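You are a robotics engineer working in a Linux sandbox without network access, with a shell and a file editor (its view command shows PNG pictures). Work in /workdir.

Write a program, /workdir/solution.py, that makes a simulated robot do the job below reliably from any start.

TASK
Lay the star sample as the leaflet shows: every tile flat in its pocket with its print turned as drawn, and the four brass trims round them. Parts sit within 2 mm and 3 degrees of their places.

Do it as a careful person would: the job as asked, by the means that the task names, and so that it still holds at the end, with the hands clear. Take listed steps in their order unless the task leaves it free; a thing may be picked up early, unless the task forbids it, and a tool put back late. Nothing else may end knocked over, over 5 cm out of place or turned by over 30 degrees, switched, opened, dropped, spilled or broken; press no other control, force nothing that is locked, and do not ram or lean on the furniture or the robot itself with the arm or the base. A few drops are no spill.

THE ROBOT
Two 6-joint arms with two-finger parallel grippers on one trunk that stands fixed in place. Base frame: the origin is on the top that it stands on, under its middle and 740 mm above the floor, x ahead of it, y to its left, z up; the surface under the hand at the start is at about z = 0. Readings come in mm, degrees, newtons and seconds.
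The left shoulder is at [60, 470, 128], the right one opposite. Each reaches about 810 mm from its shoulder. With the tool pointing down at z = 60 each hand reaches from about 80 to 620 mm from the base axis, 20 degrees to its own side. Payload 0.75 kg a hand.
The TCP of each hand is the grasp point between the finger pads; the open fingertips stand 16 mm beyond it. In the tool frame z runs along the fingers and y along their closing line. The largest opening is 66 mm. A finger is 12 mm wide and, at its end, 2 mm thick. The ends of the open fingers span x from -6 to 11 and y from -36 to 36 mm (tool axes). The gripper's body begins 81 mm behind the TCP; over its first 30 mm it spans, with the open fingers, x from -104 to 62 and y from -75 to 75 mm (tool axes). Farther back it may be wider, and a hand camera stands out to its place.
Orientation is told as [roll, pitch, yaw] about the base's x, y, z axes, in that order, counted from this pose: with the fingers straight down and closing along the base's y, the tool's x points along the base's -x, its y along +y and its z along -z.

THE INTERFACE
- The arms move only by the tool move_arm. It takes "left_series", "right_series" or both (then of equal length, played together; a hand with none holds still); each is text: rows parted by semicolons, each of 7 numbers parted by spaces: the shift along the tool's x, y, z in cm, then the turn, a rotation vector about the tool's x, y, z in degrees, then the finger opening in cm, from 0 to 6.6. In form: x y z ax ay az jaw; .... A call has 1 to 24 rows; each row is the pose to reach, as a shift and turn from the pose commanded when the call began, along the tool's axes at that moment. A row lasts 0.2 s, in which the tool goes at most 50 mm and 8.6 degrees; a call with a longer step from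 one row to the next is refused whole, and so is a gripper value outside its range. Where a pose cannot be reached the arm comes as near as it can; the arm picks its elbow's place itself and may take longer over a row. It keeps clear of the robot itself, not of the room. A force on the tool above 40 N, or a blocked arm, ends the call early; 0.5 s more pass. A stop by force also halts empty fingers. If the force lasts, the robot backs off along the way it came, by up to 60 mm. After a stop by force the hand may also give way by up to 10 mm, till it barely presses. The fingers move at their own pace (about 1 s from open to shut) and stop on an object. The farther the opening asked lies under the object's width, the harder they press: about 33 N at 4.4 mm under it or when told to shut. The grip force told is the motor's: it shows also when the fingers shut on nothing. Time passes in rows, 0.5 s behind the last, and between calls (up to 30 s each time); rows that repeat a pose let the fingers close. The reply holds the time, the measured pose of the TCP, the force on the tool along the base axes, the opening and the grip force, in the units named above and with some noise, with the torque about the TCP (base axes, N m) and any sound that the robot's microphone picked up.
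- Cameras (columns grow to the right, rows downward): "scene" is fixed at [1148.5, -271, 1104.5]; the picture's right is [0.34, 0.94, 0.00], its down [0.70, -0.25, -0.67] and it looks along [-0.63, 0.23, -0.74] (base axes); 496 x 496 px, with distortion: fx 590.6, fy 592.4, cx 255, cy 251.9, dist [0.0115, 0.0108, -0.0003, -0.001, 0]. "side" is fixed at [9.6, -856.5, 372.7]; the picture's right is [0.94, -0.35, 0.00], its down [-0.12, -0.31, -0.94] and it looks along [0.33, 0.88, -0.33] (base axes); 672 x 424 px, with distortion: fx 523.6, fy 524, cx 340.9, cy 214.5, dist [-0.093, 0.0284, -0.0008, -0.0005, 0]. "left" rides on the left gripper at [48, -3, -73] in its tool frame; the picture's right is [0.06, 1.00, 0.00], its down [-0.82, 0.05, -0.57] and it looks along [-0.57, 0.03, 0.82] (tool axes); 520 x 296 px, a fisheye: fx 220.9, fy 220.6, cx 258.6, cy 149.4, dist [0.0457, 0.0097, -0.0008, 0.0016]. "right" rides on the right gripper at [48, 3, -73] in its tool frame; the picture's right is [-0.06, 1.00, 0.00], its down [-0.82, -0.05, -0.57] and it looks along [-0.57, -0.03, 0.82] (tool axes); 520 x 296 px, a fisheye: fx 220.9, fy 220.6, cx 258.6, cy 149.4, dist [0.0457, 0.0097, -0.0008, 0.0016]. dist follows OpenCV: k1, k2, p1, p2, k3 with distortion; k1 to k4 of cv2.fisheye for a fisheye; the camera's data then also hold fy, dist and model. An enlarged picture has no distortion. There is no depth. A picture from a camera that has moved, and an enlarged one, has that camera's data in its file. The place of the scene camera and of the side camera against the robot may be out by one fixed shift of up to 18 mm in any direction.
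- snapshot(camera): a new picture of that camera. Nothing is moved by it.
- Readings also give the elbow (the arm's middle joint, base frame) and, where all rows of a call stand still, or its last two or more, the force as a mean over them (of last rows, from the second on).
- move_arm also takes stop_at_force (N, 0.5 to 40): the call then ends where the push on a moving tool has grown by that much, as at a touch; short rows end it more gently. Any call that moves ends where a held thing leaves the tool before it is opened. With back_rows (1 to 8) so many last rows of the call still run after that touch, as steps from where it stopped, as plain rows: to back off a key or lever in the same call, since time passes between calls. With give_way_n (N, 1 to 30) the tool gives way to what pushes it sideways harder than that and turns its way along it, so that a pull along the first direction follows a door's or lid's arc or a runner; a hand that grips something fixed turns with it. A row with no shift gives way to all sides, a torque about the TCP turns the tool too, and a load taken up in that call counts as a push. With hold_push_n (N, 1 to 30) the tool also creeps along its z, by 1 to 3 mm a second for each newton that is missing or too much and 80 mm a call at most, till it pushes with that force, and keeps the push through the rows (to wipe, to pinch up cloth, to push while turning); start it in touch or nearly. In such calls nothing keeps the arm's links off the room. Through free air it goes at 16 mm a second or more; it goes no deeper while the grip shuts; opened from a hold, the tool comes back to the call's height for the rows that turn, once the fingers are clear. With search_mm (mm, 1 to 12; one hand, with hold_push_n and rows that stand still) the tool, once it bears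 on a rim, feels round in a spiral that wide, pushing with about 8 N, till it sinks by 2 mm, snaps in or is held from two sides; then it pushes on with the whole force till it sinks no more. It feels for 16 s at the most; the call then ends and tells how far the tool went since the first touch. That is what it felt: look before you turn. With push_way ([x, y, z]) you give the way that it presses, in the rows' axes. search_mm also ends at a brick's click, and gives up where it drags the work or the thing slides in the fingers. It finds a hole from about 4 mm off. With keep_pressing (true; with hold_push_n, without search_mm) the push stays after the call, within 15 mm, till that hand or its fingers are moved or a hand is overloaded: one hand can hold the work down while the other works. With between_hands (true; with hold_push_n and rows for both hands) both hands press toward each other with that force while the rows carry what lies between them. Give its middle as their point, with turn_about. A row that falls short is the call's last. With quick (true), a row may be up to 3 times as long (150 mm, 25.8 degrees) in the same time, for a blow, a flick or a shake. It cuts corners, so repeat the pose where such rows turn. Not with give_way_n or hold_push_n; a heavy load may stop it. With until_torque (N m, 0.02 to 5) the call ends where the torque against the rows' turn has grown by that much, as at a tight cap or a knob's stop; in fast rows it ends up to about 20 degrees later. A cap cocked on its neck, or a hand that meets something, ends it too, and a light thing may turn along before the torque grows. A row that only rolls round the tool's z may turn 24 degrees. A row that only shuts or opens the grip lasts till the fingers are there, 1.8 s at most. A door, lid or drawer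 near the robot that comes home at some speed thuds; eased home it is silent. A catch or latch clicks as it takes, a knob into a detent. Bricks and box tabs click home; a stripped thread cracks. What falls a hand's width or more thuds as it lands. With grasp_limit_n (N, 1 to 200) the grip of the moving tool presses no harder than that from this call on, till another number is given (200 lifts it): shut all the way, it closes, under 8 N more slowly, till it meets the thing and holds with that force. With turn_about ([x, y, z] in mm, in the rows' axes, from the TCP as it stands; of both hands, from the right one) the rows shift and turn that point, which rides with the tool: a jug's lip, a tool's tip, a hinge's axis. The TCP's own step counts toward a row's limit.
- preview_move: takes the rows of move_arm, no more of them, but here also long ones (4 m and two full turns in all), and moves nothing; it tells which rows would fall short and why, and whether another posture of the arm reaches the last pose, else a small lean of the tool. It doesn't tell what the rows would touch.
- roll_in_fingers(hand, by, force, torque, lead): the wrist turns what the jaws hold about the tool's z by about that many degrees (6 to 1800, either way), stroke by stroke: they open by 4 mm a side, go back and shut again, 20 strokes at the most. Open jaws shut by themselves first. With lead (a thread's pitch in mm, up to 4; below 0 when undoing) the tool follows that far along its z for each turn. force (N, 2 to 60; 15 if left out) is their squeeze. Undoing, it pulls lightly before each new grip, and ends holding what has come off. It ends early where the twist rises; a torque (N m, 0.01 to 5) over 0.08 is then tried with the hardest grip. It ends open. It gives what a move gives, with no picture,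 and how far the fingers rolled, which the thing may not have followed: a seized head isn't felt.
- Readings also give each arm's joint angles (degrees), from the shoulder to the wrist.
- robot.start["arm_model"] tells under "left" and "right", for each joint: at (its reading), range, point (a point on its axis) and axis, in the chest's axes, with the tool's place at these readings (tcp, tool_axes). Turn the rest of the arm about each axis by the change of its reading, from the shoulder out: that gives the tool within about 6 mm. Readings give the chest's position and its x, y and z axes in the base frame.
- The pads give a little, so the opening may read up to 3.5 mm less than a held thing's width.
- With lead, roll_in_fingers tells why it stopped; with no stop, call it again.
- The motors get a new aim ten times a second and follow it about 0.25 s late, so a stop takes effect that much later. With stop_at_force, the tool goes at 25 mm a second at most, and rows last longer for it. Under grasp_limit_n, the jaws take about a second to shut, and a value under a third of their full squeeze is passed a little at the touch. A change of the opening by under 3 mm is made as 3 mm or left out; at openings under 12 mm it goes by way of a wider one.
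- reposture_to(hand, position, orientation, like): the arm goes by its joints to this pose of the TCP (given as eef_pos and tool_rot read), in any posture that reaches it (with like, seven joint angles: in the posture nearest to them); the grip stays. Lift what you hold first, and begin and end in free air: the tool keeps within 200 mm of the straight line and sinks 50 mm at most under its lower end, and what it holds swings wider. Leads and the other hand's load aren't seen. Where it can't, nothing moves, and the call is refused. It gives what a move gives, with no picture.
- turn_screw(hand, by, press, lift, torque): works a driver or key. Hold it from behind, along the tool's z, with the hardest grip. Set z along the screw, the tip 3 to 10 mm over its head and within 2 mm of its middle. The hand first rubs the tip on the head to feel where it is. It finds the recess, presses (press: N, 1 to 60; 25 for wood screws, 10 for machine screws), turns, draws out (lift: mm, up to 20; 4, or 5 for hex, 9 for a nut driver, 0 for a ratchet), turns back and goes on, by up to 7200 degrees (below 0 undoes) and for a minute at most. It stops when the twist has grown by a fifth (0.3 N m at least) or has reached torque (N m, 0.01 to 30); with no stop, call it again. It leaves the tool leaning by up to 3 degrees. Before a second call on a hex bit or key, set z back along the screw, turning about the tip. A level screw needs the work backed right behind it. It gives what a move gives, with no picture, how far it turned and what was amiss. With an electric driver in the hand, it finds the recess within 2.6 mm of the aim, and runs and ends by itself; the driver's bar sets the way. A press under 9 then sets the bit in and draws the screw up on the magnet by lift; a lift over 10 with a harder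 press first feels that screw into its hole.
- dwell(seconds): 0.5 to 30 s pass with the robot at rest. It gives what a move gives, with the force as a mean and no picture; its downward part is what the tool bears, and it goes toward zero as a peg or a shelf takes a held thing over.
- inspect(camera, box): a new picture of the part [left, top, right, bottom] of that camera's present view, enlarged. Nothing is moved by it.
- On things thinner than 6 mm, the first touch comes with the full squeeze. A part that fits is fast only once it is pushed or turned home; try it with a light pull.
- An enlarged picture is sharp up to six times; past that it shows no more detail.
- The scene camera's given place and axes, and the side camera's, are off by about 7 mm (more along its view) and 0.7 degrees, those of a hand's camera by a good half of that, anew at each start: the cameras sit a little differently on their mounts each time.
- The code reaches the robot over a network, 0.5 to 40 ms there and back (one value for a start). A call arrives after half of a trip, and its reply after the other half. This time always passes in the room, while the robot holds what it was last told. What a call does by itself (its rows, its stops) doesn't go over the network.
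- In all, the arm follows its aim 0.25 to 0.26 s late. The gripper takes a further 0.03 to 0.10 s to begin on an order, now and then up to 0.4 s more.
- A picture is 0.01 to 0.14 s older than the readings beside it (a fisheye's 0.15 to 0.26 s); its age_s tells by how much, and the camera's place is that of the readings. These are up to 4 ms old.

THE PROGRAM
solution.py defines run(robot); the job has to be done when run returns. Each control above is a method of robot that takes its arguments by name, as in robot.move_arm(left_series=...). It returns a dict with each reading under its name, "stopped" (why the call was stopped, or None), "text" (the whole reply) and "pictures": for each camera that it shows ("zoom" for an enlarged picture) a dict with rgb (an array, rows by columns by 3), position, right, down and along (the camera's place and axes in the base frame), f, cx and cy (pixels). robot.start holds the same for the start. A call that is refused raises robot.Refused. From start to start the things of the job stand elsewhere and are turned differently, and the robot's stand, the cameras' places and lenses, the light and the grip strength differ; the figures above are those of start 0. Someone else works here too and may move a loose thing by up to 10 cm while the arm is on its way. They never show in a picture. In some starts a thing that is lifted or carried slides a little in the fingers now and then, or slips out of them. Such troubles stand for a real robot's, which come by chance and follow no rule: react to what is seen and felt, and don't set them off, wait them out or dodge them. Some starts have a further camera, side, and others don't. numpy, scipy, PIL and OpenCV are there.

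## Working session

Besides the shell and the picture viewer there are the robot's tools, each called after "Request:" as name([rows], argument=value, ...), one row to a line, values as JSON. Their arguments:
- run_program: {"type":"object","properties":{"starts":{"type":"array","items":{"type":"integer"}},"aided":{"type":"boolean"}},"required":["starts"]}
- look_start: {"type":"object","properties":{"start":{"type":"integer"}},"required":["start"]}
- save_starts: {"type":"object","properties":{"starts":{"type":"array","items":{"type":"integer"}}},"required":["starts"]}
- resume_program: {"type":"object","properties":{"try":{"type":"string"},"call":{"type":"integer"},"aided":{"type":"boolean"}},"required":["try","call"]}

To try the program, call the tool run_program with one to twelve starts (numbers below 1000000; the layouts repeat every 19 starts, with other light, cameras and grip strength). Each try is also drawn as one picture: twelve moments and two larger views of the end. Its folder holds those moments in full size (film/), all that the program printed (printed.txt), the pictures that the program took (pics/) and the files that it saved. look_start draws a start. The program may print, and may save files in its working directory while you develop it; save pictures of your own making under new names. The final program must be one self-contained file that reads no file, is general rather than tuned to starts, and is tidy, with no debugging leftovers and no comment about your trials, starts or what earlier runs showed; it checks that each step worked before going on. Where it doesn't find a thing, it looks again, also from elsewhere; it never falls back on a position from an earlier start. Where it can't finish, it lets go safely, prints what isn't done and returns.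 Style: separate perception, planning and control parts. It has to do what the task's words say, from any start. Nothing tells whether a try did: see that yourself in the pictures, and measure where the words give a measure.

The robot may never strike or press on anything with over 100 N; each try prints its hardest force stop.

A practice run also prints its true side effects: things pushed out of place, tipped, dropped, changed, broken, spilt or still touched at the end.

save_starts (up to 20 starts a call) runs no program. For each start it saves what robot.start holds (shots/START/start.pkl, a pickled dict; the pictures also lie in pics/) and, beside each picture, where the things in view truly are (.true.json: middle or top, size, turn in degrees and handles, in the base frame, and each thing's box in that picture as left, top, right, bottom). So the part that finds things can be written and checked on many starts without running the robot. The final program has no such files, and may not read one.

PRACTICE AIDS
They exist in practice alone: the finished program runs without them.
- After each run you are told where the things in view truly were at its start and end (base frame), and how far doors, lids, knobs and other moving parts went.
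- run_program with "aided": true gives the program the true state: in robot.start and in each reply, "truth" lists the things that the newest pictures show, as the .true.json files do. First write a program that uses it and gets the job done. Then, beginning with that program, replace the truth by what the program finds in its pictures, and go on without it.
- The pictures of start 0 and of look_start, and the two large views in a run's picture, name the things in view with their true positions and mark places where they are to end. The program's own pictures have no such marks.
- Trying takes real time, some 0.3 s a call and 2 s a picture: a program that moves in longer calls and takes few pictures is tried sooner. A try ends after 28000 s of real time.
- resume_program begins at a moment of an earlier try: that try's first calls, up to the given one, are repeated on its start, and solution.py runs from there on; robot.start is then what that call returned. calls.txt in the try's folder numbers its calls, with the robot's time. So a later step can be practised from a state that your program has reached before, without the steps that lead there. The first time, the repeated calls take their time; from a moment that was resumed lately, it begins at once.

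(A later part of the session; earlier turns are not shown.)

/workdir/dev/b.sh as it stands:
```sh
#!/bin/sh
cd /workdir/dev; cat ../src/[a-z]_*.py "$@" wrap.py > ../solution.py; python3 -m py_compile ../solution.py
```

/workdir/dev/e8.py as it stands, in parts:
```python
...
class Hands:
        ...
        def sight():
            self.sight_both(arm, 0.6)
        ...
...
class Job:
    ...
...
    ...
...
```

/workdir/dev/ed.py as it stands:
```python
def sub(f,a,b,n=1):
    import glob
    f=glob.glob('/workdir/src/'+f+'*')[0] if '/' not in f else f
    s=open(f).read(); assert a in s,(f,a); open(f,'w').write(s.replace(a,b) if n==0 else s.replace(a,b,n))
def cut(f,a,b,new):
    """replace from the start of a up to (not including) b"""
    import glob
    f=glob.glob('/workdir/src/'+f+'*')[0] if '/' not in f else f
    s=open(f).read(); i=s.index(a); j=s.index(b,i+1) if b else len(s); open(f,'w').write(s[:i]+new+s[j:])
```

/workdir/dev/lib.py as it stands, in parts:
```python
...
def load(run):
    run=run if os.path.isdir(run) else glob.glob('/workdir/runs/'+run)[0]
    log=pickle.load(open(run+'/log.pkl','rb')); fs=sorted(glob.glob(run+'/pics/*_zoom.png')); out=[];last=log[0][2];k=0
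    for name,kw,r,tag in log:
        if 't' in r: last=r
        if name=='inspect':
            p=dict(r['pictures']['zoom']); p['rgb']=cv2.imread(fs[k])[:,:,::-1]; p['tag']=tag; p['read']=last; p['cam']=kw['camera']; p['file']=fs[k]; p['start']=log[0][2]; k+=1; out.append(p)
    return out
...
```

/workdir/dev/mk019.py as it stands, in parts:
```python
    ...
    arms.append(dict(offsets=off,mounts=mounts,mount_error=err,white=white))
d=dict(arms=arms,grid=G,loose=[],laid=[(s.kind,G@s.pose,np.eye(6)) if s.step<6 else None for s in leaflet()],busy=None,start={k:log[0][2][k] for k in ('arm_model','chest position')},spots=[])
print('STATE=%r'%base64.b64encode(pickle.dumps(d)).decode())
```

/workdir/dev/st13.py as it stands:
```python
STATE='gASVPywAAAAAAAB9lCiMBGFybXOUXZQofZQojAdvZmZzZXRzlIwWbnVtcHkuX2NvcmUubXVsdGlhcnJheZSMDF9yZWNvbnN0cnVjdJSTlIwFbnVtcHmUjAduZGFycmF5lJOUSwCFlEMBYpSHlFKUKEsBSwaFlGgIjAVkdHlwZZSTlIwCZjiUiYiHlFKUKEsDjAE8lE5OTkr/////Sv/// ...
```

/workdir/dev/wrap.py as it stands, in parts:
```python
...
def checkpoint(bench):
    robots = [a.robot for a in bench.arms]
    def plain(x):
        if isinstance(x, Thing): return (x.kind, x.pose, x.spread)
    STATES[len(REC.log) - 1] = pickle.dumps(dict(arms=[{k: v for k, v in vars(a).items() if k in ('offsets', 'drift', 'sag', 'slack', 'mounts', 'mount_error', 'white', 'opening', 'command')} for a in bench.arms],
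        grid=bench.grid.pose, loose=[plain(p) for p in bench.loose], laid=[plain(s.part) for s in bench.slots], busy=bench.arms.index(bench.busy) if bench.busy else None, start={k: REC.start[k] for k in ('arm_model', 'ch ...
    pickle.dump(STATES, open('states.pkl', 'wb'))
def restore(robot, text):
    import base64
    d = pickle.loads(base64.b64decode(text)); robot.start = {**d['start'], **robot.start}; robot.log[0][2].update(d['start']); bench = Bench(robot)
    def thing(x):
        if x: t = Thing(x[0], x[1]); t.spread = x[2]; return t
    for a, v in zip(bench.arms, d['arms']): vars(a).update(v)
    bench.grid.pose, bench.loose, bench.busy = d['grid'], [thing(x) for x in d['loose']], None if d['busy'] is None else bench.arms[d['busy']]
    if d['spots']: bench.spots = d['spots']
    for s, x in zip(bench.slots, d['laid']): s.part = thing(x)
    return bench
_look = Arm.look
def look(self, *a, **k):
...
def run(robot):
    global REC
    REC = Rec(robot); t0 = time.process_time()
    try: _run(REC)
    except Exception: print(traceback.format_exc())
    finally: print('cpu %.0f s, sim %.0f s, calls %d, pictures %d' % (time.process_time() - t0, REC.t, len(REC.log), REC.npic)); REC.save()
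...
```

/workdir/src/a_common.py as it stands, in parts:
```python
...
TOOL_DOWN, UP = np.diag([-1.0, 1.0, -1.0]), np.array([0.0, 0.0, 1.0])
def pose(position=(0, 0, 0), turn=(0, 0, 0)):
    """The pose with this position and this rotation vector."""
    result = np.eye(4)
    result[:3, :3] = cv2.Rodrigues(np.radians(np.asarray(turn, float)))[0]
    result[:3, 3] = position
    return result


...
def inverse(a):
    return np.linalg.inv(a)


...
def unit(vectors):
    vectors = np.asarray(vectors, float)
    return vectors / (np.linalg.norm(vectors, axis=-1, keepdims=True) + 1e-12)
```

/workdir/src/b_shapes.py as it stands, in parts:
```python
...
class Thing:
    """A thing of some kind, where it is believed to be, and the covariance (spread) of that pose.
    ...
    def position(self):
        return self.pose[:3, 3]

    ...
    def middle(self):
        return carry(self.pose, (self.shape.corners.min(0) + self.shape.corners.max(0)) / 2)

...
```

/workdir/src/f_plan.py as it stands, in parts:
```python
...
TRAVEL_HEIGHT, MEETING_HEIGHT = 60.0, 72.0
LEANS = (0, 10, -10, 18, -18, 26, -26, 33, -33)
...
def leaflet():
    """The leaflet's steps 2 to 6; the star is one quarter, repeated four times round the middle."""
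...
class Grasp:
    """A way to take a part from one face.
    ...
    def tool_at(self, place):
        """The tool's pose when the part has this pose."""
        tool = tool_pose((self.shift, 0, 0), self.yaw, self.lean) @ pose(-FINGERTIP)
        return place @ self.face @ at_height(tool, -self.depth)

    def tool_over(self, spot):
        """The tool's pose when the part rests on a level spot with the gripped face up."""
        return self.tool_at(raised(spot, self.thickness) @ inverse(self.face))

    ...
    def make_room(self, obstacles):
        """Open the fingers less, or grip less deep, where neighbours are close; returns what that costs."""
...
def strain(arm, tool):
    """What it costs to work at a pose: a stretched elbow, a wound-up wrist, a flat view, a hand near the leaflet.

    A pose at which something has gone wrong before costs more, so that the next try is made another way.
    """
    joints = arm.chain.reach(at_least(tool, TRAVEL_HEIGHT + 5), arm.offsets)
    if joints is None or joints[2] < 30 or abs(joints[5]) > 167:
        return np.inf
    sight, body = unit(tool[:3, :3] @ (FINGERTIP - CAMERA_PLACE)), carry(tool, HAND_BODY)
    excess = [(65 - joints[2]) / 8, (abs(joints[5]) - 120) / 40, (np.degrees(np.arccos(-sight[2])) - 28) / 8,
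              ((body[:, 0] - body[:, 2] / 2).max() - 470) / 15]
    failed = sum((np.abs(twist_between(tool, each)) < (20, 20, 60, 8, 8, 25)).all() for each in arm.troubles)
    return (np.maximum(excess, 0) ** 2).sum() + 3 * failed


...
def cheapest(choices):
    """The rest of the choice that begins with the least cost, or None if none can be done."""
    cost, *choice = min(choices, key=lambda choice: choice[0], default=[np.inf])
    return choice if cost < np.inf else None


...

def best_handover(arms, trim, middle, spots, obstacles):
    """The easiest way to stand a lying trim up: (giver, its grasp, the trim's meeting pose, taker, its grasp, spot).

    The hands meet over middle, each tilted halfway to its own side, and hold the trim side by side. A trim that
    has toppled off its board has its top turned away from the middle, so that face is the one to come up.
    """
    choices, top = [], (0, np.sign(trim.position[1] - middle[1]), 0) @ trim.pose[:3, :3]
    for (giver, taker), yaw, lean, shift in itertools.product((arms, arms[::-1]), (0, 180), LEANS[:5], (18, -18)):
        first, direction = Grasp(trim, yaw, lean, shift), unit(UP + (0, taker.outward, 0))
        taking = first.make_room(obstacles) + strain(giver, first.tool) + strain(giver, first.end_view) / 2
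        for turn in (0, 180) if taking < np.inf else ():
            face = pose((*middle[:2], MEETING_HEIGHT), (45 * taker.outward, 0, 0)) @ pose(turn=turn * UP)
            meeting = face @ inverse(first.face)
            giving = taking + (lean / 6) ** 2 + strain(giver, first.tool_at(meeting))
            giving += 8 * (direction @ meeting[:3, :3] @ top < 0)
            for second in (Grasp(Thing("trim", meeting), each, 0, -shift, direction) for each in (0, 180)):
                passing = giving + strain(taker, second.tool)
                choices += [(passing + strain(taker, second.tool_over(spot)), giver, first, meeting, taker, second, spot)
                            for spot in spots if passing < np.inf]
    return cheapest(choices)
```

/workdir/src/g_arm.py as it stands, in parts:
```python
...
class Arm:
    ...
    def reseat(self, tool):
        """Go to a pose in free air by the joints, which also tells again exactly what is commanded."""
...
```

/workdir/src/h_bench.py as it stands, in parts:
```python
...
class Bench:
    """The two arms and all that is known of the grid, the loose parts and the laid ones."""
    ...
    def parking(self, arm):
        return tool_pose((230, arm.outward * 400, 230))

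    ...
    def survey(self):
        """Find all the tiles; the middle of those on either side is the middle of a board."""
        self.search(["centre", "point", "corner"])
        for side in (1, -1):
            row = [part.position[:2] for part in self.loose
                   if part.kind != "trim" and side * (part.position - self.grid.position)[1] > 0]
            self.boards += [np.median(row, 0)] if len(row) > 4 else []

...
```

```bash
        bench.travel(arm, at_height(grasp.tool, height + 5), FULL_OPENING)
        self.sight_part(arm, part, WIDE, 4.0 if is_trim else 7.0)
        dbg('   above', self.note)
        if grasp.make_room(bench.obstacles) == np.inf:
            raise Mishap("there is no room for the fingers")
        arm.opening = grasp.opening
        arm.move(backed(grasp.tool, grasp.depth + 7), pace=15)
        self.servo(arm, lambda: self.sight_part(arm, part, WIDE if is_trim else CLOSE, 3.0), lambda: grasp.tool,
                   (1.5, min(1.5, grasp.gap / 2.5), 1.1, 1.6, 1.6, 0.8 if is_trim else 1.5),
                   hover=grasp.depth + 5, capture=(4, max(grasp.gap - 3, 1.0), 3))
        self.close_on(arm, grasp)
        bench.loose.remove(part)
        arm.move(raised(arm.tool, 4), at_height(arm.tool, height), pace=12)
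        self.sight_load(arm)
        dbg('   lifted', self.note)

    def close_on(self, arm, grasp):
        arm.grip(max(grasp.breadth - 10, 0))
        arm.load = Load(grasp, arm.tool)
        dbg('   gripped', arm.width, arm.load.pose[:3, 3], np.sqrt(np.diag(arm.load.known.spread)), arm.force)
        if not arm.holds:
            self.let_go(arm, grasp.opening)
            raise Mishap("the fingers did not close on the part as they should")

    def let_go(self, arm, opening):
        arm.load.part.pose, arm.load = arm.tool @ arm.load.pose, None
        arm.grip(opening)

    def put(self, arm, place):
        """Let the held part go just over a place in the grid, with the fingertips clear of the laid tiles.

        A trim comes down a little outside its place, where the mitres of its neighbours leave it more room.
        """
        bench, part = self.bench, arm.load.part

        def aim(outward=0.0):
            tool = bench.grid.pose @ place @ pose((0, outward, RIM_TOP - FLOOR + 1.0)) @ inverse(arm.load.pose)
            return at_least(tool, TILE_TOP + 2.2)

        def sight():
            self.sight_both(arm, 0.6)
        bench.travel(arm, at_least(aim(), TRAVEL_HEIGHT))
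        self.sight_both(arm, 1.5)
        dbg('   over', self.note)
        if part.kind == "trim":
            arm.move(raised(aim(4.0), 17), pace=12)
            self.servo(arm, sight, lambda: raised(aim(4.0), 2.5), (1.2, 1.2, 1.5, 1.5, 0.6, 0.4), 14.0, (2.2, 2.2, 0.8))
            self.servo(arm, sight, lambda: aim(0.6), (0.6, 0.55, 1.5, 1.5, 0.6, 0.25))
        else:
            arm.move(raised(aim(), 10), pace=12)
            self.servo(arm, sight, aim, (0.55, 0.55, 1.3, 1.5, 1.5, 0.6), 9.0, (2.2, 2.2, 1.5))
        self.let_go(arm, arm.load.breadth + 10)
        part.pose = bench.grid.pose @ place
        bench.rise(arm, TRAVEL_HEIGHT)

    def set_down(self, arm):
        """Let the held part go just over its refuge; it is a loose part again."""
        load, part = arm.load, arm.load.part
        tool = raised(load.refuge, load.floor + 2.5 - carry(load.refuge @ load.pose, part.shape.corners)[:, 2].min())
        self.bench.travel(arm, at_least(tool, TRAVEL_HEIGHT))
        arm.move(raised(tool, 7), pace=12)
        self.servo(arm, lambda: None, lambda: tool, (2.5, 2.5, 1.3, 2.0, 1.5, 2.0))
        self.let_go(arm, load.opening)
        part.pose, part.spread, part.rough = raised(part.pose, -2.5), spread_of(6.0, 6.0), part.kind == "trim"
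        self.bench.loose.append(part)
        self.bench.rise(arm, TRAVEL_HEIGHT)

    def move_aside(self, arm, grasp, spot):
        self.take(arm, grasp)
        arm.load.refuge, arm.load.floor = grasp.tool_over(spot), spot[2, 3]
        self.set_down(arm)

    def stand_up(self, giver, first, meeting, taker, second, spot):
        """Roll a lying trim upright by passing it from hand to hand over the grid, by which both hands steer."""
        bench, trim = self.bench, first.part
        self.take(giver, first)
        bench.travel(giver, meeting @ inverse(giver.load.pose))
        self.sight_both(giver, 2.0)
        dbg('   meeting', self.note)
        trim.pose, trim.spread, second.part = giver.tool @ giver.load.pose, spread_of(1.5, 1.0), trim

        def sight(loose=0.8):
            view = taker.look()
            bench.sight_grid(taker, view, loose, others=[trim, hand_of(giver)])
            self.note = view.note
        try:
            taker.drift, taker.opening = np.zeros(6), second.opening
            taker.move(backed(second.tool, 90), backed(second.tool, 35))
            sight(2.0)
            dbg('   taker', self.note)
            taker.move(backed(second.tool, second.depth + 7), pace=12)
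            self.servo(taker, sight, lambda: second.tool, (2.5, 1.2, 1.3, 1.6, 1.2, 1.0), second.depth + 5, (5, 3.5, 3))
            self.close_on(taker, second)
            taker.load.refuge, taker.load.floor, bench.busy = second.tool_over(spot), spot[2, 3], taker
            self.let_go(giver, first.opening)
        finally:
            free = giver if taker.load else taker
            free.move(backed(free.tool, 60), pace=15)
            bench.park(free)
        self.sight_load(taker)
        dbg('   passed', self.note)
        self.set_down(taker)

    def lies_right(self, part, place, view):
        self.bench.sight_grid(self.bench.busy, view, others=[part])
        off = misfit(view, part, place, self.bench.laid)
        dbg('   misfit', off, twist_between(np.eye(4), inverse(place) @ part.pose), view.note)
        return (off < ((2.4, 1.6) if part.kind == "trim" else 1.35)).all()

    def settle(self, part, place, glance):
        """Whether a part lies flat in a place; a tile that rests on a rib there is drawn off it.

        With glance, a tile is first looked at from where the busy hand is.
        """
        bench = self.bench
        if part.kind == "trim":
            return self.lies_right(part, place, bench.view_down(place, towards=bench.grid.position))
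        if glance and self.lies_right(part, place, bench.busy.look(CLOSE)):
            return True
        for tries_left in (3, 2, 1, 0):
            if self.lies_right(part, place, bench.view_down(place, CLOSE, height=170.0, yaws=(0, 90, 180, 270))):
                return True
            if not tries_left or not is_near(part.pose, place):
                return False
            self.coax(part, place)

    def coax(self, tile, place):
        """Press lightly on a tile and draw it toward its pocket, on past it by what the arm gives."""
        dbg('COAX')
        bench, way = self.bench, twist_between(tile.pose, place) * (1, 1, 0, 0, 0, 1)
        choice = best_press(bench.busy_first, tile.pose)
        if choice is None:
            raise Mishap("a tile on a rib is out of reach")
        arm, tool = choice
        bench.travel(arm, at_height(tool, TRAVEL_HEIGHT), 24.0)
        bench.sight_grid(arm, arm.look(), others=[tile])
        pressing = at_height(tool, TILE_TOP - 1.5)
        arm.move(raised(pressing, 12), pace=12)
        arm.move(pressing, pace=3)
        dbg('   pressed', arm.miss(pressing), arm.force)
        arm.move(twisted(pressing, 1.2 * way + np.r_[3 * unit(way[:3]), 0, 0, 0]), pace=1.5)
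        dbg('   drawn', arm.miss(pressing), arm.force)
        bench.rise(arm, TRAVEL_HEIGHT)
        tile.pose = twisted(tile.pose, twist_between(tile.pose, place) / 2)


''')
sub('f_','''def on_its_side(part):''','''def is_near(a, b):
    """Whether a part at one pose is nearly in the other."""
    return (np.abs(twist_between(a, b)) < (8, 8, 12, 20, 20, 14)).all()


def hand_of(arm):
    """An arm's fingers as a thing that hides what is behind it."""
    return Thing("hand", arm.tool, Shape(np.vstack(finger_corners(arm.width))))


def on_its_side(part):''')
open('/workdir/src/j_job.py','w').write('''# ======================================================================================================
# The job: the leaflet's steps in their order, and what to do after a mishap
# ======================================================================================================

class Job:
    """Fills the slots step by step. After a mishap it looks where the part in hand has got to and takes that first."""

    ROUNDS = 20

    def __init__(self, robot):
        self.bench = Bench(robot)
        self.hands = Hands(self.bench)
        self.part = self.first = self.trouble = None

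    def open_slots(self):
        return [slot for slot in self.bench.slots if not slot.part]

    def places(self, slot):
        return [self.bench.grid.pose @ place for place in slot.places()]

    def lay_sample(self):
        self.bench.calibrate()
        self.bench.survey()
        for _ in range(3):
            while self.open_slots():
                step = self.open_slots()[0].step
                self.persist(self.advance, lambda: all(slot.step != step for slot in self.open_slots()))
            self.persist(self.inspect_sample)
            if not self.open_slots():
                return

    def persist(self, action, done=None):
        """Repeat an action till done() holds, or else till it has once gone through; recover after each mishap."""
        for _ in range(self.ROUNDS):
            try:
                if self.trouble:
                    self.recover()
                if not (done and done()):
                    checkpoint(self.bench)
                    action()
                if not done or done():
                    return
            except Mishap as mishap:
                dbg('MISHAP', mishap)
                print(f"Mishap: {mishap}")
                self.trouble, arm = mishap, self.bench.busy
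                arm.troubles.append(arm.tool)
                if arm.load:
                    arm.load.part.pose = arm.tool @ arm.load.pose
        raise Mishap("too many tries have failed")

    def advance(self):
        """Lay one part of the step that is due, or else get one ready for that."""
        bench, kind = self.bench, self.open_slots()[0].kind
        stray = [part for part in bench.loose if bench.on_grid(part) and not part.rough]
        self.first = self.first if self.first in bench.loose else next(iter(stray), None)
        if self.first and self.first.kind != kind:
            if self.move_aside(self.first):
                return
        parts = bench.gather(kind)
        if self.stand_up([part for part in parts if on_its_side(part)]):
            return
        slots = [slot for slot in self.open_slots() if slot.kind == kind]
        pairs = pairings(bench.busy_first, [part for part in parts if not on_its_side(part)], slots,
                         bench.grid.pose, self.first)
        if not any(self.lay(*pair) for pair in pairs) and not any(self.move_aside(*pair) for pair in pairs):
            self.part = self.first or next(iter(parts), None)
            raise Mishap(f"no {kind} part can be taken")

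    def lay(self, part, slot):
        """Bring a part to its slot; returns whether there was a way to try that."""
        bench, places = self.bench, self.places(slot)
        choice = bench.is_clear(part, places[0], 1.0) and best_grasp(bench.arms, part, places, bench.obstacles)
        if not choice:
            return False
        (arm, grasp, k), self.part = choice, part
        dbg(arm.side, slot, 'from', part.position, 'yaw', grasp.yaw, 'lean', grasp.lean, 'gap', grasp.gap, 'shift', grasp.shift, 'slot yaw %.0f' % wrapped(yaw_of(places[k]) + grasp.yaw))
        self.hands.take(arm, grasp)
        self.hands.put(arm, slot.places()[k])
        self.accept(part, slot, places[k], glance=True)
        return True

    def accept(self, part, slot, place, glance=False):
        """Count a part as laid if it lies right in its slot; else it is a loose part, and the first to be taken."""
        bench = self.bench
        bench.loose, slot.part = [each for each in bench.loose if each is not part], None
        if self.hands.settle(part, place, glance):
            slot.part, part.pose, part.rough, self.first = part, place, False, None
        else:
            dbg('NOT SEATED')
            self.first = bench.look_for(part)
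        self.part = None

    def move_aside(self, part, slot=None):
        """Put a part on a free spot, one from which its slot can be reached; returns whether there was a way."""
        bench = self.bench
        spots = [spot for spot in bench.spots(part) if not slot or leads_on(bench.arms, part.kind, spot, self.places(slot))]
        choice = bench.is_clear(part, part.pose, -1) and best_grasp(bench.arms, part, spots, bench.obstacles)
        if not choice:
            return False
        (arm, grasp, k), self.part = choice, part
        dbg('ASIDE', arm.side, part.kind, part.position, 'to', spots[k][:3, 3])
        self.hands.move_aside(arm, grasp, spots[k])
        self.first = bench.look_for(part)
        return True

    def stand_up(self, trims):
        """Stand up one of these lying trims; returns whether there was a way to try that."""
        bench = self.bench
        places = [place for slot in self.open_slots() for place in self.places(slot)]
        middle = np.clip(bench.grid.position, (250, -40, 0), (330, 40, 0))
        for trim in trims:
            spots = [spot for spot in bench.spots(trim) if leads_on(bench.arms, "trim", spot, places)]
            choice = best_handover(bench.arms, trim, middle, spots, bench.obstacles)
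            if choice:
                dbg('STAND UP', choice[0].side, trim.position, choice[1].yaw, choice[1].lean, choice[1].gap, 'to', choice[5][:3, 3])
                self.part = trim
                self.hands.stand_up(*choice)
                self.first = bench.look_for(trim)
                return True
        return False

    def inspect_sample(self):
        """Look over the finished sample, and closely at whatever does not plainly lie right."""
        for slot in self.bench.doubtful():
            dbg('DOUBT', slot)
            self.part = slot.part
            self.accept(slot.part, slot, slot.part.pose)

    def recover(self):
        """Put back what is still held, find the grid again if need be, and see where the part in hand is now."""
        bench = self.bench
        bench.free_hands()
        if bench.busy.load:
            self.hands.set_down(bench.busy)
        if isinstance(self.trouble, GridLost):
            bench.find_grid(bench.busy)
        if self.part:
            self.part = self.first = bench.look_for(self.part)
            dbg('FOUND', self.part and (self.part.kind, self.part.middle, round(yaw_of(self.part.pose)), round(tilt_of(self.part.pose))))
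        slots = self.open_slots()
        for slot in (slot for slot in slots if slot.step == slots[0].step):
            for place in self.places(slot):
                if self.part and self.part.kind == slot.kind and is_near(self.part.pose, place):
                    self.accept(self.part, slot, place)
        self.part = self.trouble = None

    def finish(self):
        """Leave the hands empty and clear, and tell what is not done."""
        bench = self.bench
        for _ in range(3):
            try:
                if self.trouble:
                    bench.free_hands()
                if bench.busy and bench.busy.load:
                    self.hands.set_down(bench.busy)
                bench.use(None)
                break
            except Mishap as mishap:
                print(f"The hands are not clear yet: {mishap}")
                self.trouble = mishap
        for slot in self.open_slots():
            print(f"Not done: {slot}")
        if not self.open_slots():
            print("The sample is laid.")


def run(robot):
    job = Job(robot)
    try:
        job.lay_sample()
    except Mishap as mishap:
        print(f"Giving up: {mishap}")
        job.trouble = mishap
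    job.finish()
''')
import os; os.remove('/workdir/src/i_job.py')
sub('j_','''bench.is_clear(part, part.pose, -1) and best_grasp(bench.arms, part, spots''','''best_grasp(bench.arms, part, spots''')
E
python3 e8.py; tail -c 200 ../src/g_arm.py | cat -A | tail -4
cat > t5.py <<'E'
from lib import *
class R: pass
def checkpoint(b): pass
for K in [int(x) for x in sys.argv[1:]] or range(19):
    r=R(); r.start=pickle.load(open(f'/workdir/shots/{K}/start.pkl','rb')); tr=json.load(open(f'/workdir/shots/{K}/pics/000_scene.true.json'))['things']
    job=Job(r); b=job.bench; b.grid.pose=pose((*tr[0]['centre'][:2],0),(0,0,wrapped(tr[0]['yaw'],90)))
    b.loose=[Thing(t['name'].split()[0],pose((*t['centre'][:2],12),(0,0,t['yaw']+180*('centre' in t['name'])))) for t in tr[1:]]
    gy=b.grid.position[1]
    miss=[k for k in ('centre','point','corner') if b.missing(k)>0]
    b.loose+=[Thing(miss[0],pose((449,[t for t in b.loose][-1].position[1],12)))]; b.survey()
    b.loose+=[Thing('trim',pose((342,gy+s*y,12),(0,0,90-90*s))) for s in (1,-1) for y in (350,395)]
    out=[];t=time.time()
    for step in (2,3,4,5,6):
        if step==6:
            for s in (1,-1):
                ly=Thing('trim',pose((342,gy+s*440,6))@pose(turn=(90,0,0))@pose((0,0,-9)))
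                places=[p for sl in job.open_slots() for p in job.places(sl)]
                sp=[x for x in b.spots(ly) if leads_on(b.arms,'trim',x,places)]
                c=best_handover(b.arms,ly,np.clip(b.grid.position,(250,-40,0),(330,40,0)),sp,b.obstacles)
                out.append('[H %d %s %s]'%(len(sp),c[0].side[0],c[5][:2,3].round()) if c else 'NOHANDOVER')
                if K==0: print([a.chain.reach(T,a.offsets) for a,T in ((c[0],c[1].tool),(c[0],c[1].tool_at(c[2])),(c[3],c[4].tool),(c[3],c[4].tool_over(c[5])))])
        for _ in range(4):
            kind=[s.kind for s in b.slots if s.step==step][0]
            pairs=pairings(b.arms,[p for p in b.loose if p.kind==kind],[s for s in b.slots if s.kind==kind and not s.part],b.grid.pose)
            if not pairs: out.append('none'); continue
            part,slot=pairs[0]; pl=job.places(slot); c=best_grasp(b.arms,part,pl,b.obstacles)
            b.loose.remove(part); slot.part=part
            if not c: out.append('FAIL'); continue
            a,g,k=c; T=g.tool_at(pl[k])
            # the way there must be solvable and level
            q0=a.joints_for(at_height(g.tool,60)); q1=a.joints_for(at_height(T,60)); P=a.chain.line(q0,q1,30); hold=inverse(g.tool)@part.pose
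            bad=any(p is None for p in P) or max(tilt_of(a.chain.place(p)@hold) for p in P)>1 or np.abs(np.diff(P,axis=0)).max()>14 or (np.abs(np.array(P)[:,5])>172).any()
            part.pose=pl[k]
            out.append('%s%d/%.0f%s%s'%(a.side[0],g.lean,strain(a,T),'' if g.gap==7 else 'g%.0f'%g.gap,'BAD' if bad else ''))
    print(K,' '.join(out),'%.0fs'%(time.time()-t))
E
python3 t5.py
```

```text
                  orientation=angles.tolist(), like=like.tolist())$
        self.command = command$
$
$
[array([  2.01,  15.32, 113.8 ,   0.67,  68.92,   1.63]), array([  61.26,   13.01,  117.1 ,   53.22,    3.7 , -163.11]), array([49.72, 23.84, 97.71, 55.  , 33.96,  9.2 ]), array([ 79.56,  37.88,  72.01,  -0.  ,  70.15, -10.48])]
[array([  7.87,  10.57, 119.41,   1.58,  59.99,   6.92]), array([  59.57,   18.41,  107.34,   51.18,   15.04, -161.68]), array([ 46.64,  19.84, 104.38,  58.66,  34.69,   2.73]), array([ 78.96,  32.61,  81.48,  -0.01,  65.96, -11.08])]
0 l0/0 l0/1 l0/0 r10/0 l10/0 l0/0 r18/0 r0/0 l0/0 l0/0 r0/0 r0/0 l0/0 r0/0 r0/0 r18/1 [H 6 l [153.  14.]] [H 6 r [153.  14.]] l0/0 l18/1 r0/1 r0/0 8s
1 l0/0 l0/0 l0/1 r10/0 l0/0 l10/0 r18/0 r0/0 l0/0 l0/0 r0/0 r0/0 l0/0 r10/0 r0/0 r18/1 [H 6 l [152.  16.]] [H 6 r [152.  16.]] l0/0 l18/0 r0/1 r0/0 8s
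2 l0/0 l0/0 l0/1 r0/0 l0/0 l10/0 r0/0 r10/0 l0/0 l0/0 r0/0 r0/0 l0/0 r0/0 r0/0 r18/1 [H 6 l [142.  16.]] [H 6 r [142.  16.]] l0/0 l18/1 r0/1 r0/0 9s
3 l0/0 l10/1 l0/0 r0/0 l10/0 l0/0 r18/0 r0/0 l0/0 l0/0 r0/0 r0/0 l0/0 r0/0 r10/0 r18/1 [H 6 l [151.  10.]] [H 6 r [151.  10.]] l18/0 l0/0 r0/1 r0/0 8s
4 l10/1 l10/0 l-10/8 r0/0 l18/2 l0/0 r0/0 r10/0 l0/0 l0/0 r0/0 r0/0 l10/0 r0/0 r0/0 r10/1 [H 6 l [170. -40.]] [H 6 r [170. -40.]] l0/2 l0/0 r0/0 r-10/2 9s
5 l0/0 l0/0 l10/1 r0/0 l0/0 l10/0 r0/0 r18/0 l0/0 l0/0 r0/0 r0/0 l0/0 r0/0 r10/0 r18/1 [H 6 l [152.  16.]] [H 6 r [152.  16.]] l0/0 l18/0 r0/0 r0/1 8s
6 l0/0 l0/0 l0/0 r10/0 l0/0 l10/0 r10/1 r0/0 l0/0 l0/0 r0/0 r0/0 l0/0 r0/0 r26/1 r10/0 [H 6 l [ 340. -181.]] [H 6 r [143.  60.]] l0/1 l0/0 r0/0 r0/2 10s
7 l0/0 l0/0 l0/0 r0/0 l0/0 l10/0 r0/0 r10/0 l0/0 l0/0 r0/0 r0/0 l0/0 r18/1 r0/0 r0/0 [H 6 l [145.  10.]] [H 6 r [145.  10.]] l0/1 l0/0 r0/0 r18/1 8s
8 l0/0 l10/0 l0/0 r0/0 l0/0 l10/0 r10/0 r0/0 l0/0 l0/0 r0/0 r0/0 l0/0 r0/0 r10/2 r0/0 [H 6 l [146.  10.]] [H 6 r [146.  10.]] l18/1 l0/0 r0/0 r0/1 8s
9 l0/0 l0/0 l0/0 r10/0 l0/0 l10/0 r0/0 r10/2 l0/0 l0/0 r0/0 r10/0 l0/0 r0/0 r18/0 r26/1 [H 6 l [ 340. -181.]] [H 6 r [161.  61.]] l0/1 l0/0 r0/0 r0/1 10s
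10 l0/0 l0/0 l10/0 r0/0 l0/0 l10/0 r0/0 r10/0 l0/0 l0/0 r0/0 r0/0 l0/0 r0/0 r18/1 r0/0 [H 6 l [155.  10.]] [H 6 r [155.  10.]] l0/1 l0/0 r26/0 r0/0 8s
11 l10/0 l10/0 l0/0 r10/0 l0/0 l18/0 r18/1 r0/0 l0/0 l0/0 r0/0 r0/0 l10/0 r0/0 r18/1 r10/0 [H 6 l [182.   9.]] [H 6 r [182.   9.]] l18/6 l0/0 r0/0 r0/1 9s
12 l0/0 l10/0 l10/0 r10/0 l18/0 l0/0 r0/0 r10/1 l0/0 l0/0 r0/0 r0/0 l10/0 r18/2 r0/0 r0/0 [H 6 l [175.  10.]] [H 6 r [175.  10.]] l0/0 l0/1 r26/1 r0/0 8s
13 l0/0 l0/0 l0/0 r0/0 l0/0 l0/0 r0/0 r10/1 l0/0 l0/0 r0/0 r0/0 l0/0 r0/0 r0/0 r-18/13 [H 6 l [ 340. -181.]] [H 6 r [340. 301.]] l0/0 l0/0 r0/0 r0/0 10s
14 l0/0 l0/0 l10/0 r0/0 l0/0 l10/0 r0/0 r10/0 l0/0 l0/0 r0/0 r0/0 l10/0 r18/1 r0/0 r0/0 [H 6 l [154.  10.]] [H 6 r [154.  10.]] l0/0 l0/1 r0/0 r18/2 7s
15 l0/0 l0/0 l0/0 r10/1 l0/0 l0/0 r10/0 r18/2 l0/0 l0/0 r0/0 r0/0 l0/0 r26/3 r0/0 r10/0 [H 6 l [ 340. -181.]] [H 6 r [155.  60.]] l-10/2 l0/0 r0/0 r10/1 8s
16 l10/0 l10/1 l-10/6 r0/0 l0/0 l18/2 r10/0 r0/0 l0/0 l0/0 r0/0 r0/0 l10/0 r0/0 r10/1 r0/0 [H 6 l [174. -40.]] [H 6 r [174. -40.]] l0/0 l0/1 r0/0 r-10/3 7s
17 l10/0 l10/1 l0/0 r0/0 l10/1 l0/0 r0/0 r0/0 l0/0 l0/0 r0/0 r0/0 l0/0 r0/0 r0/0 r0/0 [H 6 l [ 340. -281.]] [H 6 r [340. 201.]] l0/0 l0/0 r0/0 r0/1 9s
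18 l10/0 l0/0 l0/0 r0/0 l0/0 l10/0 r0/0 r18/1 l0/0 l0/0 r0/0 r0/0 l10/0 r0/0 r10/0 r18/2 [H 6 l [169.  29.]] [H 6 r [169.  29.]] l26/1BAD l0/0 r0/1 r0/0 7s
```

```bash
cd /workdir/dev; cat > e9.py <<'E'
from ed import *
sub('h_','np.median(row, 0)] if','np.mean(row, 0)] if')
sub('f_','''    """What it costs to work at a pose: a stretched elbow, a wound-up wrist, a flat view, a hand near the leaflet.
''','''    """What it costs to work at a pose: a straight elbow or wrist, a wound-up wrist, a flat view, the leaflet near.
''')
sub('f_','joints[2] < 30 or abs(joints[5]) > 167','joints[2] < 30 or joints[4] < 22 or abs(joints[5]) > 167')
sub('f_','''    excess = [(65 - joints[2]) / 8, (abs(joints[5]) - 120) / 40, (np.degrees(np.arccos(-sight[2])) - 28) / 8,
              ((body[:, 0] - body[:, 2] / 2).max() - 470) / 15]''','''    excess = [(65 - joints[2]) / 8, (42 - joints[4]) / 5, (abs(joints[5]) - 120) / 40,
              (np.degrees(np.arccos(-sight[2])) - 28) / 8, ((body[:, 0] - body[:, 2] / 2).max() - 470) / 15]''')
cut('f_','def best_handover',None,'''def best_handover(arms, trim, middle, spots, obstacles):
    """The easiest way to stand a lying trim up: (giver, its grasp, the trim's meeting pose, taker, its grasp, spot).

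    The hands meet near middle, each tilted halfway to its own side, and hold the trim side by side. A trim that
    has toppled off its board has its top turned away from the middle, so that face is the one to come up.
    """
    givings, top = [], (0, np.sign(trim.position[1] - middle[1]), 0) @ trim.pose[:3, :3]
    for (giver, taker), yaw, lean, shift in itertools.product((arms, arms[::-1]), (0, 180), LEANS[:5], (18, -18)):
        first, direction = Grasp(trim, yaw, lean, shift), unit(UP + (0, taker.outward, 0))
        taking = first.make_room(obstacles) + strain(giver, first.tool) + strain(giver, first.end_view) / 2
        for turn, ahead in itertools.product((0, 180), (0, 40)) if taking < np.inf else ():
            face = pose((middle[0] + ahead, middle[1], MEETING_HEIGHT), (45 * taker.outward, 0, 0))
            meeting = face @ pose(turn=turn * UP) @ inverse(first.face)
            cost = taking + (lean / 10) ** 2 + strain(giver, first.tool_at(meeting))
            givings.append((cost + 15 * (direction @ meeting[:3, :3] @ top < 0), giver, first, meeting, taker, direction))
    choices = []
    for giving, giver, first, meeting, taker, direction in sorted(givings, key=lambda each: each[0])[:6]:
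        for yaw, lean in itertools.product((0, 180), LEANS[:5]):
            second = Grasp(Thing("trim", meeting), yaw, lean, -first.shift, direction)
            cost = giving + (lean / 10) ** 2 + strain(taker, second.tool)
            choices += [(cost + strain(taker, second.tool_over(spot)), giver, first, meeting, taker, second, spot)
                        for spot in spots if cost < np.inf]
    return cheapest(choices)


''')
E
python3 e9.py; sed -i 's/if K==0: print(\[/if c: print(c[1].lean,c[4].lean,c[2][:3,3],[/; s/            part.pose=pl\[k\]/            if bad: print(np.array([p if p is not None else np.zeros(6) for p in P]))\n            part.pose=pl[k]/' t5.py; python3 t5.py 0 1 4 6 10 13 18 | sed 's/array//g'
```

```text
10 10 [318.    19.12  61.39] [([  2.19,  10.1 , 120.1 ,   0.44,  59.85,   1.89]), ([44.1 , 25.53, 95.47, 56.47, 48.21,  4.39]), ([49.75, 24.44, 97.16, 57.34, 43.81,  7.37]), ([79.62, 38.69, 71.13, -1.82, 80.07, -9.95])]
10 10 [318.    27.61  74.12] [([  7.87,  10.57, 119.41,   1.58,  59.99,   6.92]), ([47.1 , 29.57, 88.47, 54.41, 47.72,  9.68]), ([ 46.69,  20.44, 103.87,  59.43,  44.6 ,   2.12]), ([ 78.96,  32.82,  81.71,  -1.98,  75.35, -10.42])]
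0 l0/0 l0/1 l0/0 r10/0 l10/0 l0/0 r18/0 r0/0 l0/0 l0/0 r0/0 r0/0 l0/0 r0/0 r0/0 r18/1 [H 6 l [153.  16.]] [H 6 r [153.  16.]] l0/0 l18/1 r0/1 r0/0 7s
10 10 [317.    14.12  61.39] [([  3.03,  10.15, 119.99,   0.61,  59.88,   2.63]), ([44.64, 26.  , 94.63, 56.23, 48.02,  5.15]), ([49.43, 23.72, 98.36, 57.76, 43.79,  6.56]), ([79.72, 38.64, 71.19, -1.81, 80.07, -9.86])]
10 10 [317.    22.61  74.12] [([  7.03,  10.46, 119.54,   1.42,  59.98,   6.18]), ([46.77, 28.82, 89.75, 54.81, 47.65,  8.86]), ([ 47.25,  20.91, 103.05,  59.2 ,  44.37,   2.89]), ([ 79.06,  32.79,  81.75,  -1.96,  75.34, -10.32])]
1 l0/0 l0/0 l0/1 r10/0 l0/0 l10/0 r18/0 r0/0 l0/0 l0/0 r0/0 r0/0 l0/0 r10/0 r0/0 r18/1 [H 6 l [152.  16.]] [H 6 r [152.  16.]] l0/0 l18/0 r0/1 r0/0 6s
10 10 [330.   -50.61  74.12] [([  17.36,   -6.71,  142.14,   -5.19,   35.09, -158.69]), ([47.9 , 33.95, 80.72, 51.99, 49.18, 13.85]), ([ 43.19,  19.27, 105.81,  59.52,  46.68,  -0.86]), ([ 76.3 ,  29.12,  88.23,  -2.49,  72.42, -12.8 ])]
10 10 [330.   -29.39  74.12] [([ -1.67,  10.1 , 120.11,  -0.34,  59.83,  -1.53]), ([40.82, 24.49, 97.27, 56.64, 50.12,  1.51]), ([50.46, 28.58, 90.07, 54.85, 44.96, 11.34]), ([ 41.89,  18.38, 103.57,   7.34,  65.74,  38.38])]
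4 l10/1 l10/0 l-10/8 r0/0 l18/2 l0/0 r0/0 r10/0 l0/0 l0/0 r0/0 r0/0 l10/0 r0/0 r0/0 r10/1 [H 6 l [170. -41.]] [H 6 r [340. 199.]] l0/2 l0/0 r0/0 r-10/2 7s
10 10 [308.    42.12  61.39] [([ -3.37,  10.15, 120.03,  -0.68,  59.85,  -3.02]), ([ 42.79,  21.87, 101.66,  58.23,  47.77,   0.72]), ([52.66, 26.33, 93.97, 56.22, 42.45, 10.95]), ([ 43.7 ,  20.39, 100.33,   7.53,  66.76,  40.23])]
10 10 [308.    37.88  61.39] [([  19.65,   -6.19,  141.55,   -5.83,   35.3 , -155.9 ]), ([49.88, 31.39, 85.28, 53.31, 46.54, 13.16]), ([ 45.42,  16.83, 109.72,  61.21,  44.37,  -1.4 ]), ([ 79.12,  25.05,  95.25,  -2.01,  69.59, -10.06])]
6 l0/0 l0/0 l0/0 r10/0 l0/0 l10/0 r10/1 r0/0 l0/0 l0/0 r0/0 r0/0 l0/0 r0/0 r26/1 r10/0 [H 6 l [ 340. -181.]] [H 6 r [143.  60.]] l0/1 l0/0 r0/0 r0/2 8s
10 10 [320.     4.12  61.39] [([  4.7 ,  10.25, 119.85,   0.95,  59.91,   4.11]), ([45.28, 27.5 , 92.05, 55.48, 48.16,  6.76]), ([48.24, 22.85, 99.84, 58.21, 44.32,  5.03]), ([ 79.24,  37.36,  73.52,  -1.9 ,  78.99, -10.28])]
10 10 [320.    12.61  74.12] [([  5.36,  10.31, 119.77,   1.08,  59.92,   4.69]), ([45.63, 27.97, 91.24, 55.25, 48.1 ,  7.36]), ([ 47.88,  22.38, 100.62,  58.43,  44.42,   4.45]), ([ 78.87,  34.16,  79.31,  -1.98,  76.4 , -10.54])]
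10 l0/0 l0/0 l10/0 r0/0 l0/0 l10/0 r0/0 r10/0 l0/0 l0/0 r0/0 r0/0 l0/0 r0/0 r18/1 r0/0 [H 6 l [155.   9.]] [H 6 r [155.   9.]] l0/1 l0/0 r18/2 r0/0 7s
10 10 [294.    42.12  61.39] [([ -5.4 ,   4.75, 127.71,  -1.12,  57.55,  -4.77]), ([ 47.91,  16.47, 110.41,  61.99,  42.48,  -0.43]), ([50.47, 28.52, 90.1 , 54.82, 44.98, 11.39]), ([40.49, 24.71, 93.14,  6.92, 69.96, 37.63])]
10 10 [294.    37.88  61.39] [([  21.63,   -5.72,  140.93,   -6.34,   35.62, -153.55]), ([51.19, 29.79, 88.03, 54.14, 44.92, 12.83]), ([ 46.97,  15.36, 111.99,  62.26,  42.92,  -1.57]), ([ 29.26,   9.03, 117.71,   5.53,  62.17,  26.25])]
13 l0/0 l0/0 l0/0 r0/0 l0/0 l0/0 r0/0 r10/1 l0/0 l0/0 r0/0 r0/0 l0/0 r0/0 r0/0 r-18/13 [H 6 l [ 340. -181.]] [H 6 r [340. 301.]] l0/0 l0/0 r0/0 r0/0 8s
10 10 [330.    28.12  61.39] [([  0.69,  10.08, 120.13,   0.14,  59.85,   0.56]), ([42.19, 25.98, 94.7 , 56.04, 49.75,  3.54]), ([49.32, 26.79, 93.14, 55.91, 45.05,  9.05]), ([ 38.65,  15.33, 108.31,   6.94,  64.39,  35.16])]
18 10 [330.    23.88  61.39] [([  16.05,  -11.19,  148.75,  -11.47,   25.49, -154.37]), ([44.74, 36.86, 76.44, 53.36, 60.09, 11.76]), ([ 44.62,  20.76, 103.32,  58.95,  46.19,   1.15]), ([ 76.99,  32.56,  82.18,  -2.33,  75.08, -12.27])]
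18 l10/0 l0/0 l0/0 r0/0 l0/0 l10/0 r0/0 r18/1 l0/0 l0/0 r0/0 r0/0 l10/0 r0/0 r10/0 r18/2 [H 6 l [ 340. -228.]] [H 6 r [169.  21.]] l-10/3 l0/0 r0/1 r0/0 7s
```

```bash
cd /workdir/dev; cat > e10.py <<'E'
from ed import *
sub('f_','(65 - joints[2]) / 8, (42 - joints[4]) / 5,','(abs(joints[2] - 100) - 35) / 8, (42 - joints[4]) / 5,')
W='/workdir/dev/wrap.py'
sub(W,"return (x.kind, x.pose, x.spread)","return (x.kind, x.pose, x.spread, x.rough)")
sub(W,"spots=getattr(bench, 'spots', [])","boards=bench.boards")
sub(W,"bench = Bench(robot)","job = Job(robot); bench = job.bench")
sub(W,"t.spread = x[2]; return t","t.spread = x[2]; t.rough = len(x) > 3 and x[3]; return t")
sub(W,"    if d['spots']: bench.spots = d['spots']\n","    bench.boards = d['boards']\n")
sub(W,"    return bench\n","    return job\n")
sub('/workdir/dev/mk019.py',"spots=[])","boards=[np.array([340,y]) for y in (lambda Y:(Y[Y>0].mean(),Y[Y<0].mean()))(np.array([t['centre'][1] for t in json.load(open('/workdir/shots/%s/pics/000_scene.true.json'%run.split('start')[1]))['things'][1:]]))])")
E
python3 e10.py; for k in 1 10 13; do python3 mk019.py 019_start$k > st$k.py; done
cat > x6.py <<'E'

def carry_on(job):
    job.bench.calibrate = job.bench.survey = lambda: None
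    try: job.lay_sample()
    except Mishap as mishap: print('Giving up', mishap); job.trouble = mishap
    job.finish()
def experiment(robot):
    job = restore(robot, STATE)
    if job.bench.busy is None:
        for arm in job.bench.arms: arm.reseat(job.bench.parking(arm))
    carry_on(job)
E
./b.sh st13.py x6.py
```

```text
(no output)
```

Request:
resume_program(try="019_start13", call=550)

```text
start 13: the program ran to its end; ended at 1004 s after 199 calls; force stops 0; side effects: none; picture: runs/021_start13/film.png
truly, at the start (base frame, mm): tile setting grid middle [254.0, 59.0, 10.0], turned 173.0 degrees; point tile middle [232.0, 262.0, 18.0], turned -180.0 degrees; point tile middle [304.0, 262.0, 18.0], turned 1.0 degrees; point tile middle [376.0, 262.0, 18.0], turned 177.0 degrees; corner tile middle [448.0, 262.0, 18.0], turned 2.0 degrees; point tile middle [232.0, 340.0, 18.0], turned -90.0 degrees; centre tile middle [304.0, 340.0, 18.0], turned 93.0 degrees; centre tile middle [376.0, 340.0, 18.0], turned -176.0 degrees; centre tile middle [448.0, 340.0, 18.0], turned 88.0 degrees; point tile middle [232.0, -142.0, 18.0], turned 0.0 degrees; point tile middle [304.0, -142.0, 18.0], turned 89.0 degrees; corner tile middle [376.0, -142.0, 18.0], turned 178.0 degrees; corner tile middle [448.0, -142.0, 18.0], turned 92.0 degrees; centre tile middle [232.0, -220.0, 18.0], turned 177.0 degrees; point tile middle [304.0, -220.0, 18.0], turned 180.0 degrees; corner tile middle [376.0, -220.0, 18.0], turned 87.0 degrees
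truly, at the end (base frame, mm): tile setting grid middle [254.0, 59.0, 10.0], turned 173.0 degrees; point tile middle [336.0, 76.0, 20.0], turned -97.0 degrees; point tile middle [238.0, 141.0, 20.0], turned -7.0 degrees; point tile middle [289.0, 135.0, 20.0], turned 83.0 degrees; corner tile middle [342.0, 129.0, 20.0], turned -6.0 degrees; point tile middle [178.0, 94.0, 20.0], turned 173.0 degrees; centre tile middle [277.0, 29.0, 20.0], turned -97.0 degrees; centre tile middle [231.0, 88.0, 20.0], turned 83.0 degrees; centre tile middle [284.0, 82.0, 20.0], turned -7.0 degrees; point tile middle [171.0, 42.0, 20.0], turned 83.0 degrees; point tile middle [330.0, 23.0, 20.0], turned -6.0 degrees; corner tile middle [324.0, -30.0, 20.0], turned 173.0 degrees; corner tile middle [166.0, -10.0, 20.0], turned -7.0 degrees; centre tile middle [224.0, 35.0, 20.0], turned 173.0 degrees; point tile middle [271.0, -24.0, 20.0], turned 173.0 degrees; corner tile middle [185.0, 148.0, 20.0], turned 173.0 degrees
[34] MISHAP the part cannot be made out in the fingers
Mishap: the part cannot be made out in the fingers
[46] FOUND ('trim', array([337.97, 447.85,  22.02]), 0, 0)
[59] MISHAP the part cannot be made out in the fingers
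Mishap: the part cannot be made out in the fingers
[71] FOUND ('trim', array([337.8 , 448.25,  21.99]), 0, 0)
The sample is laid.
cpu 14 s, sim 1004 s, calls 200, pictures 80
```

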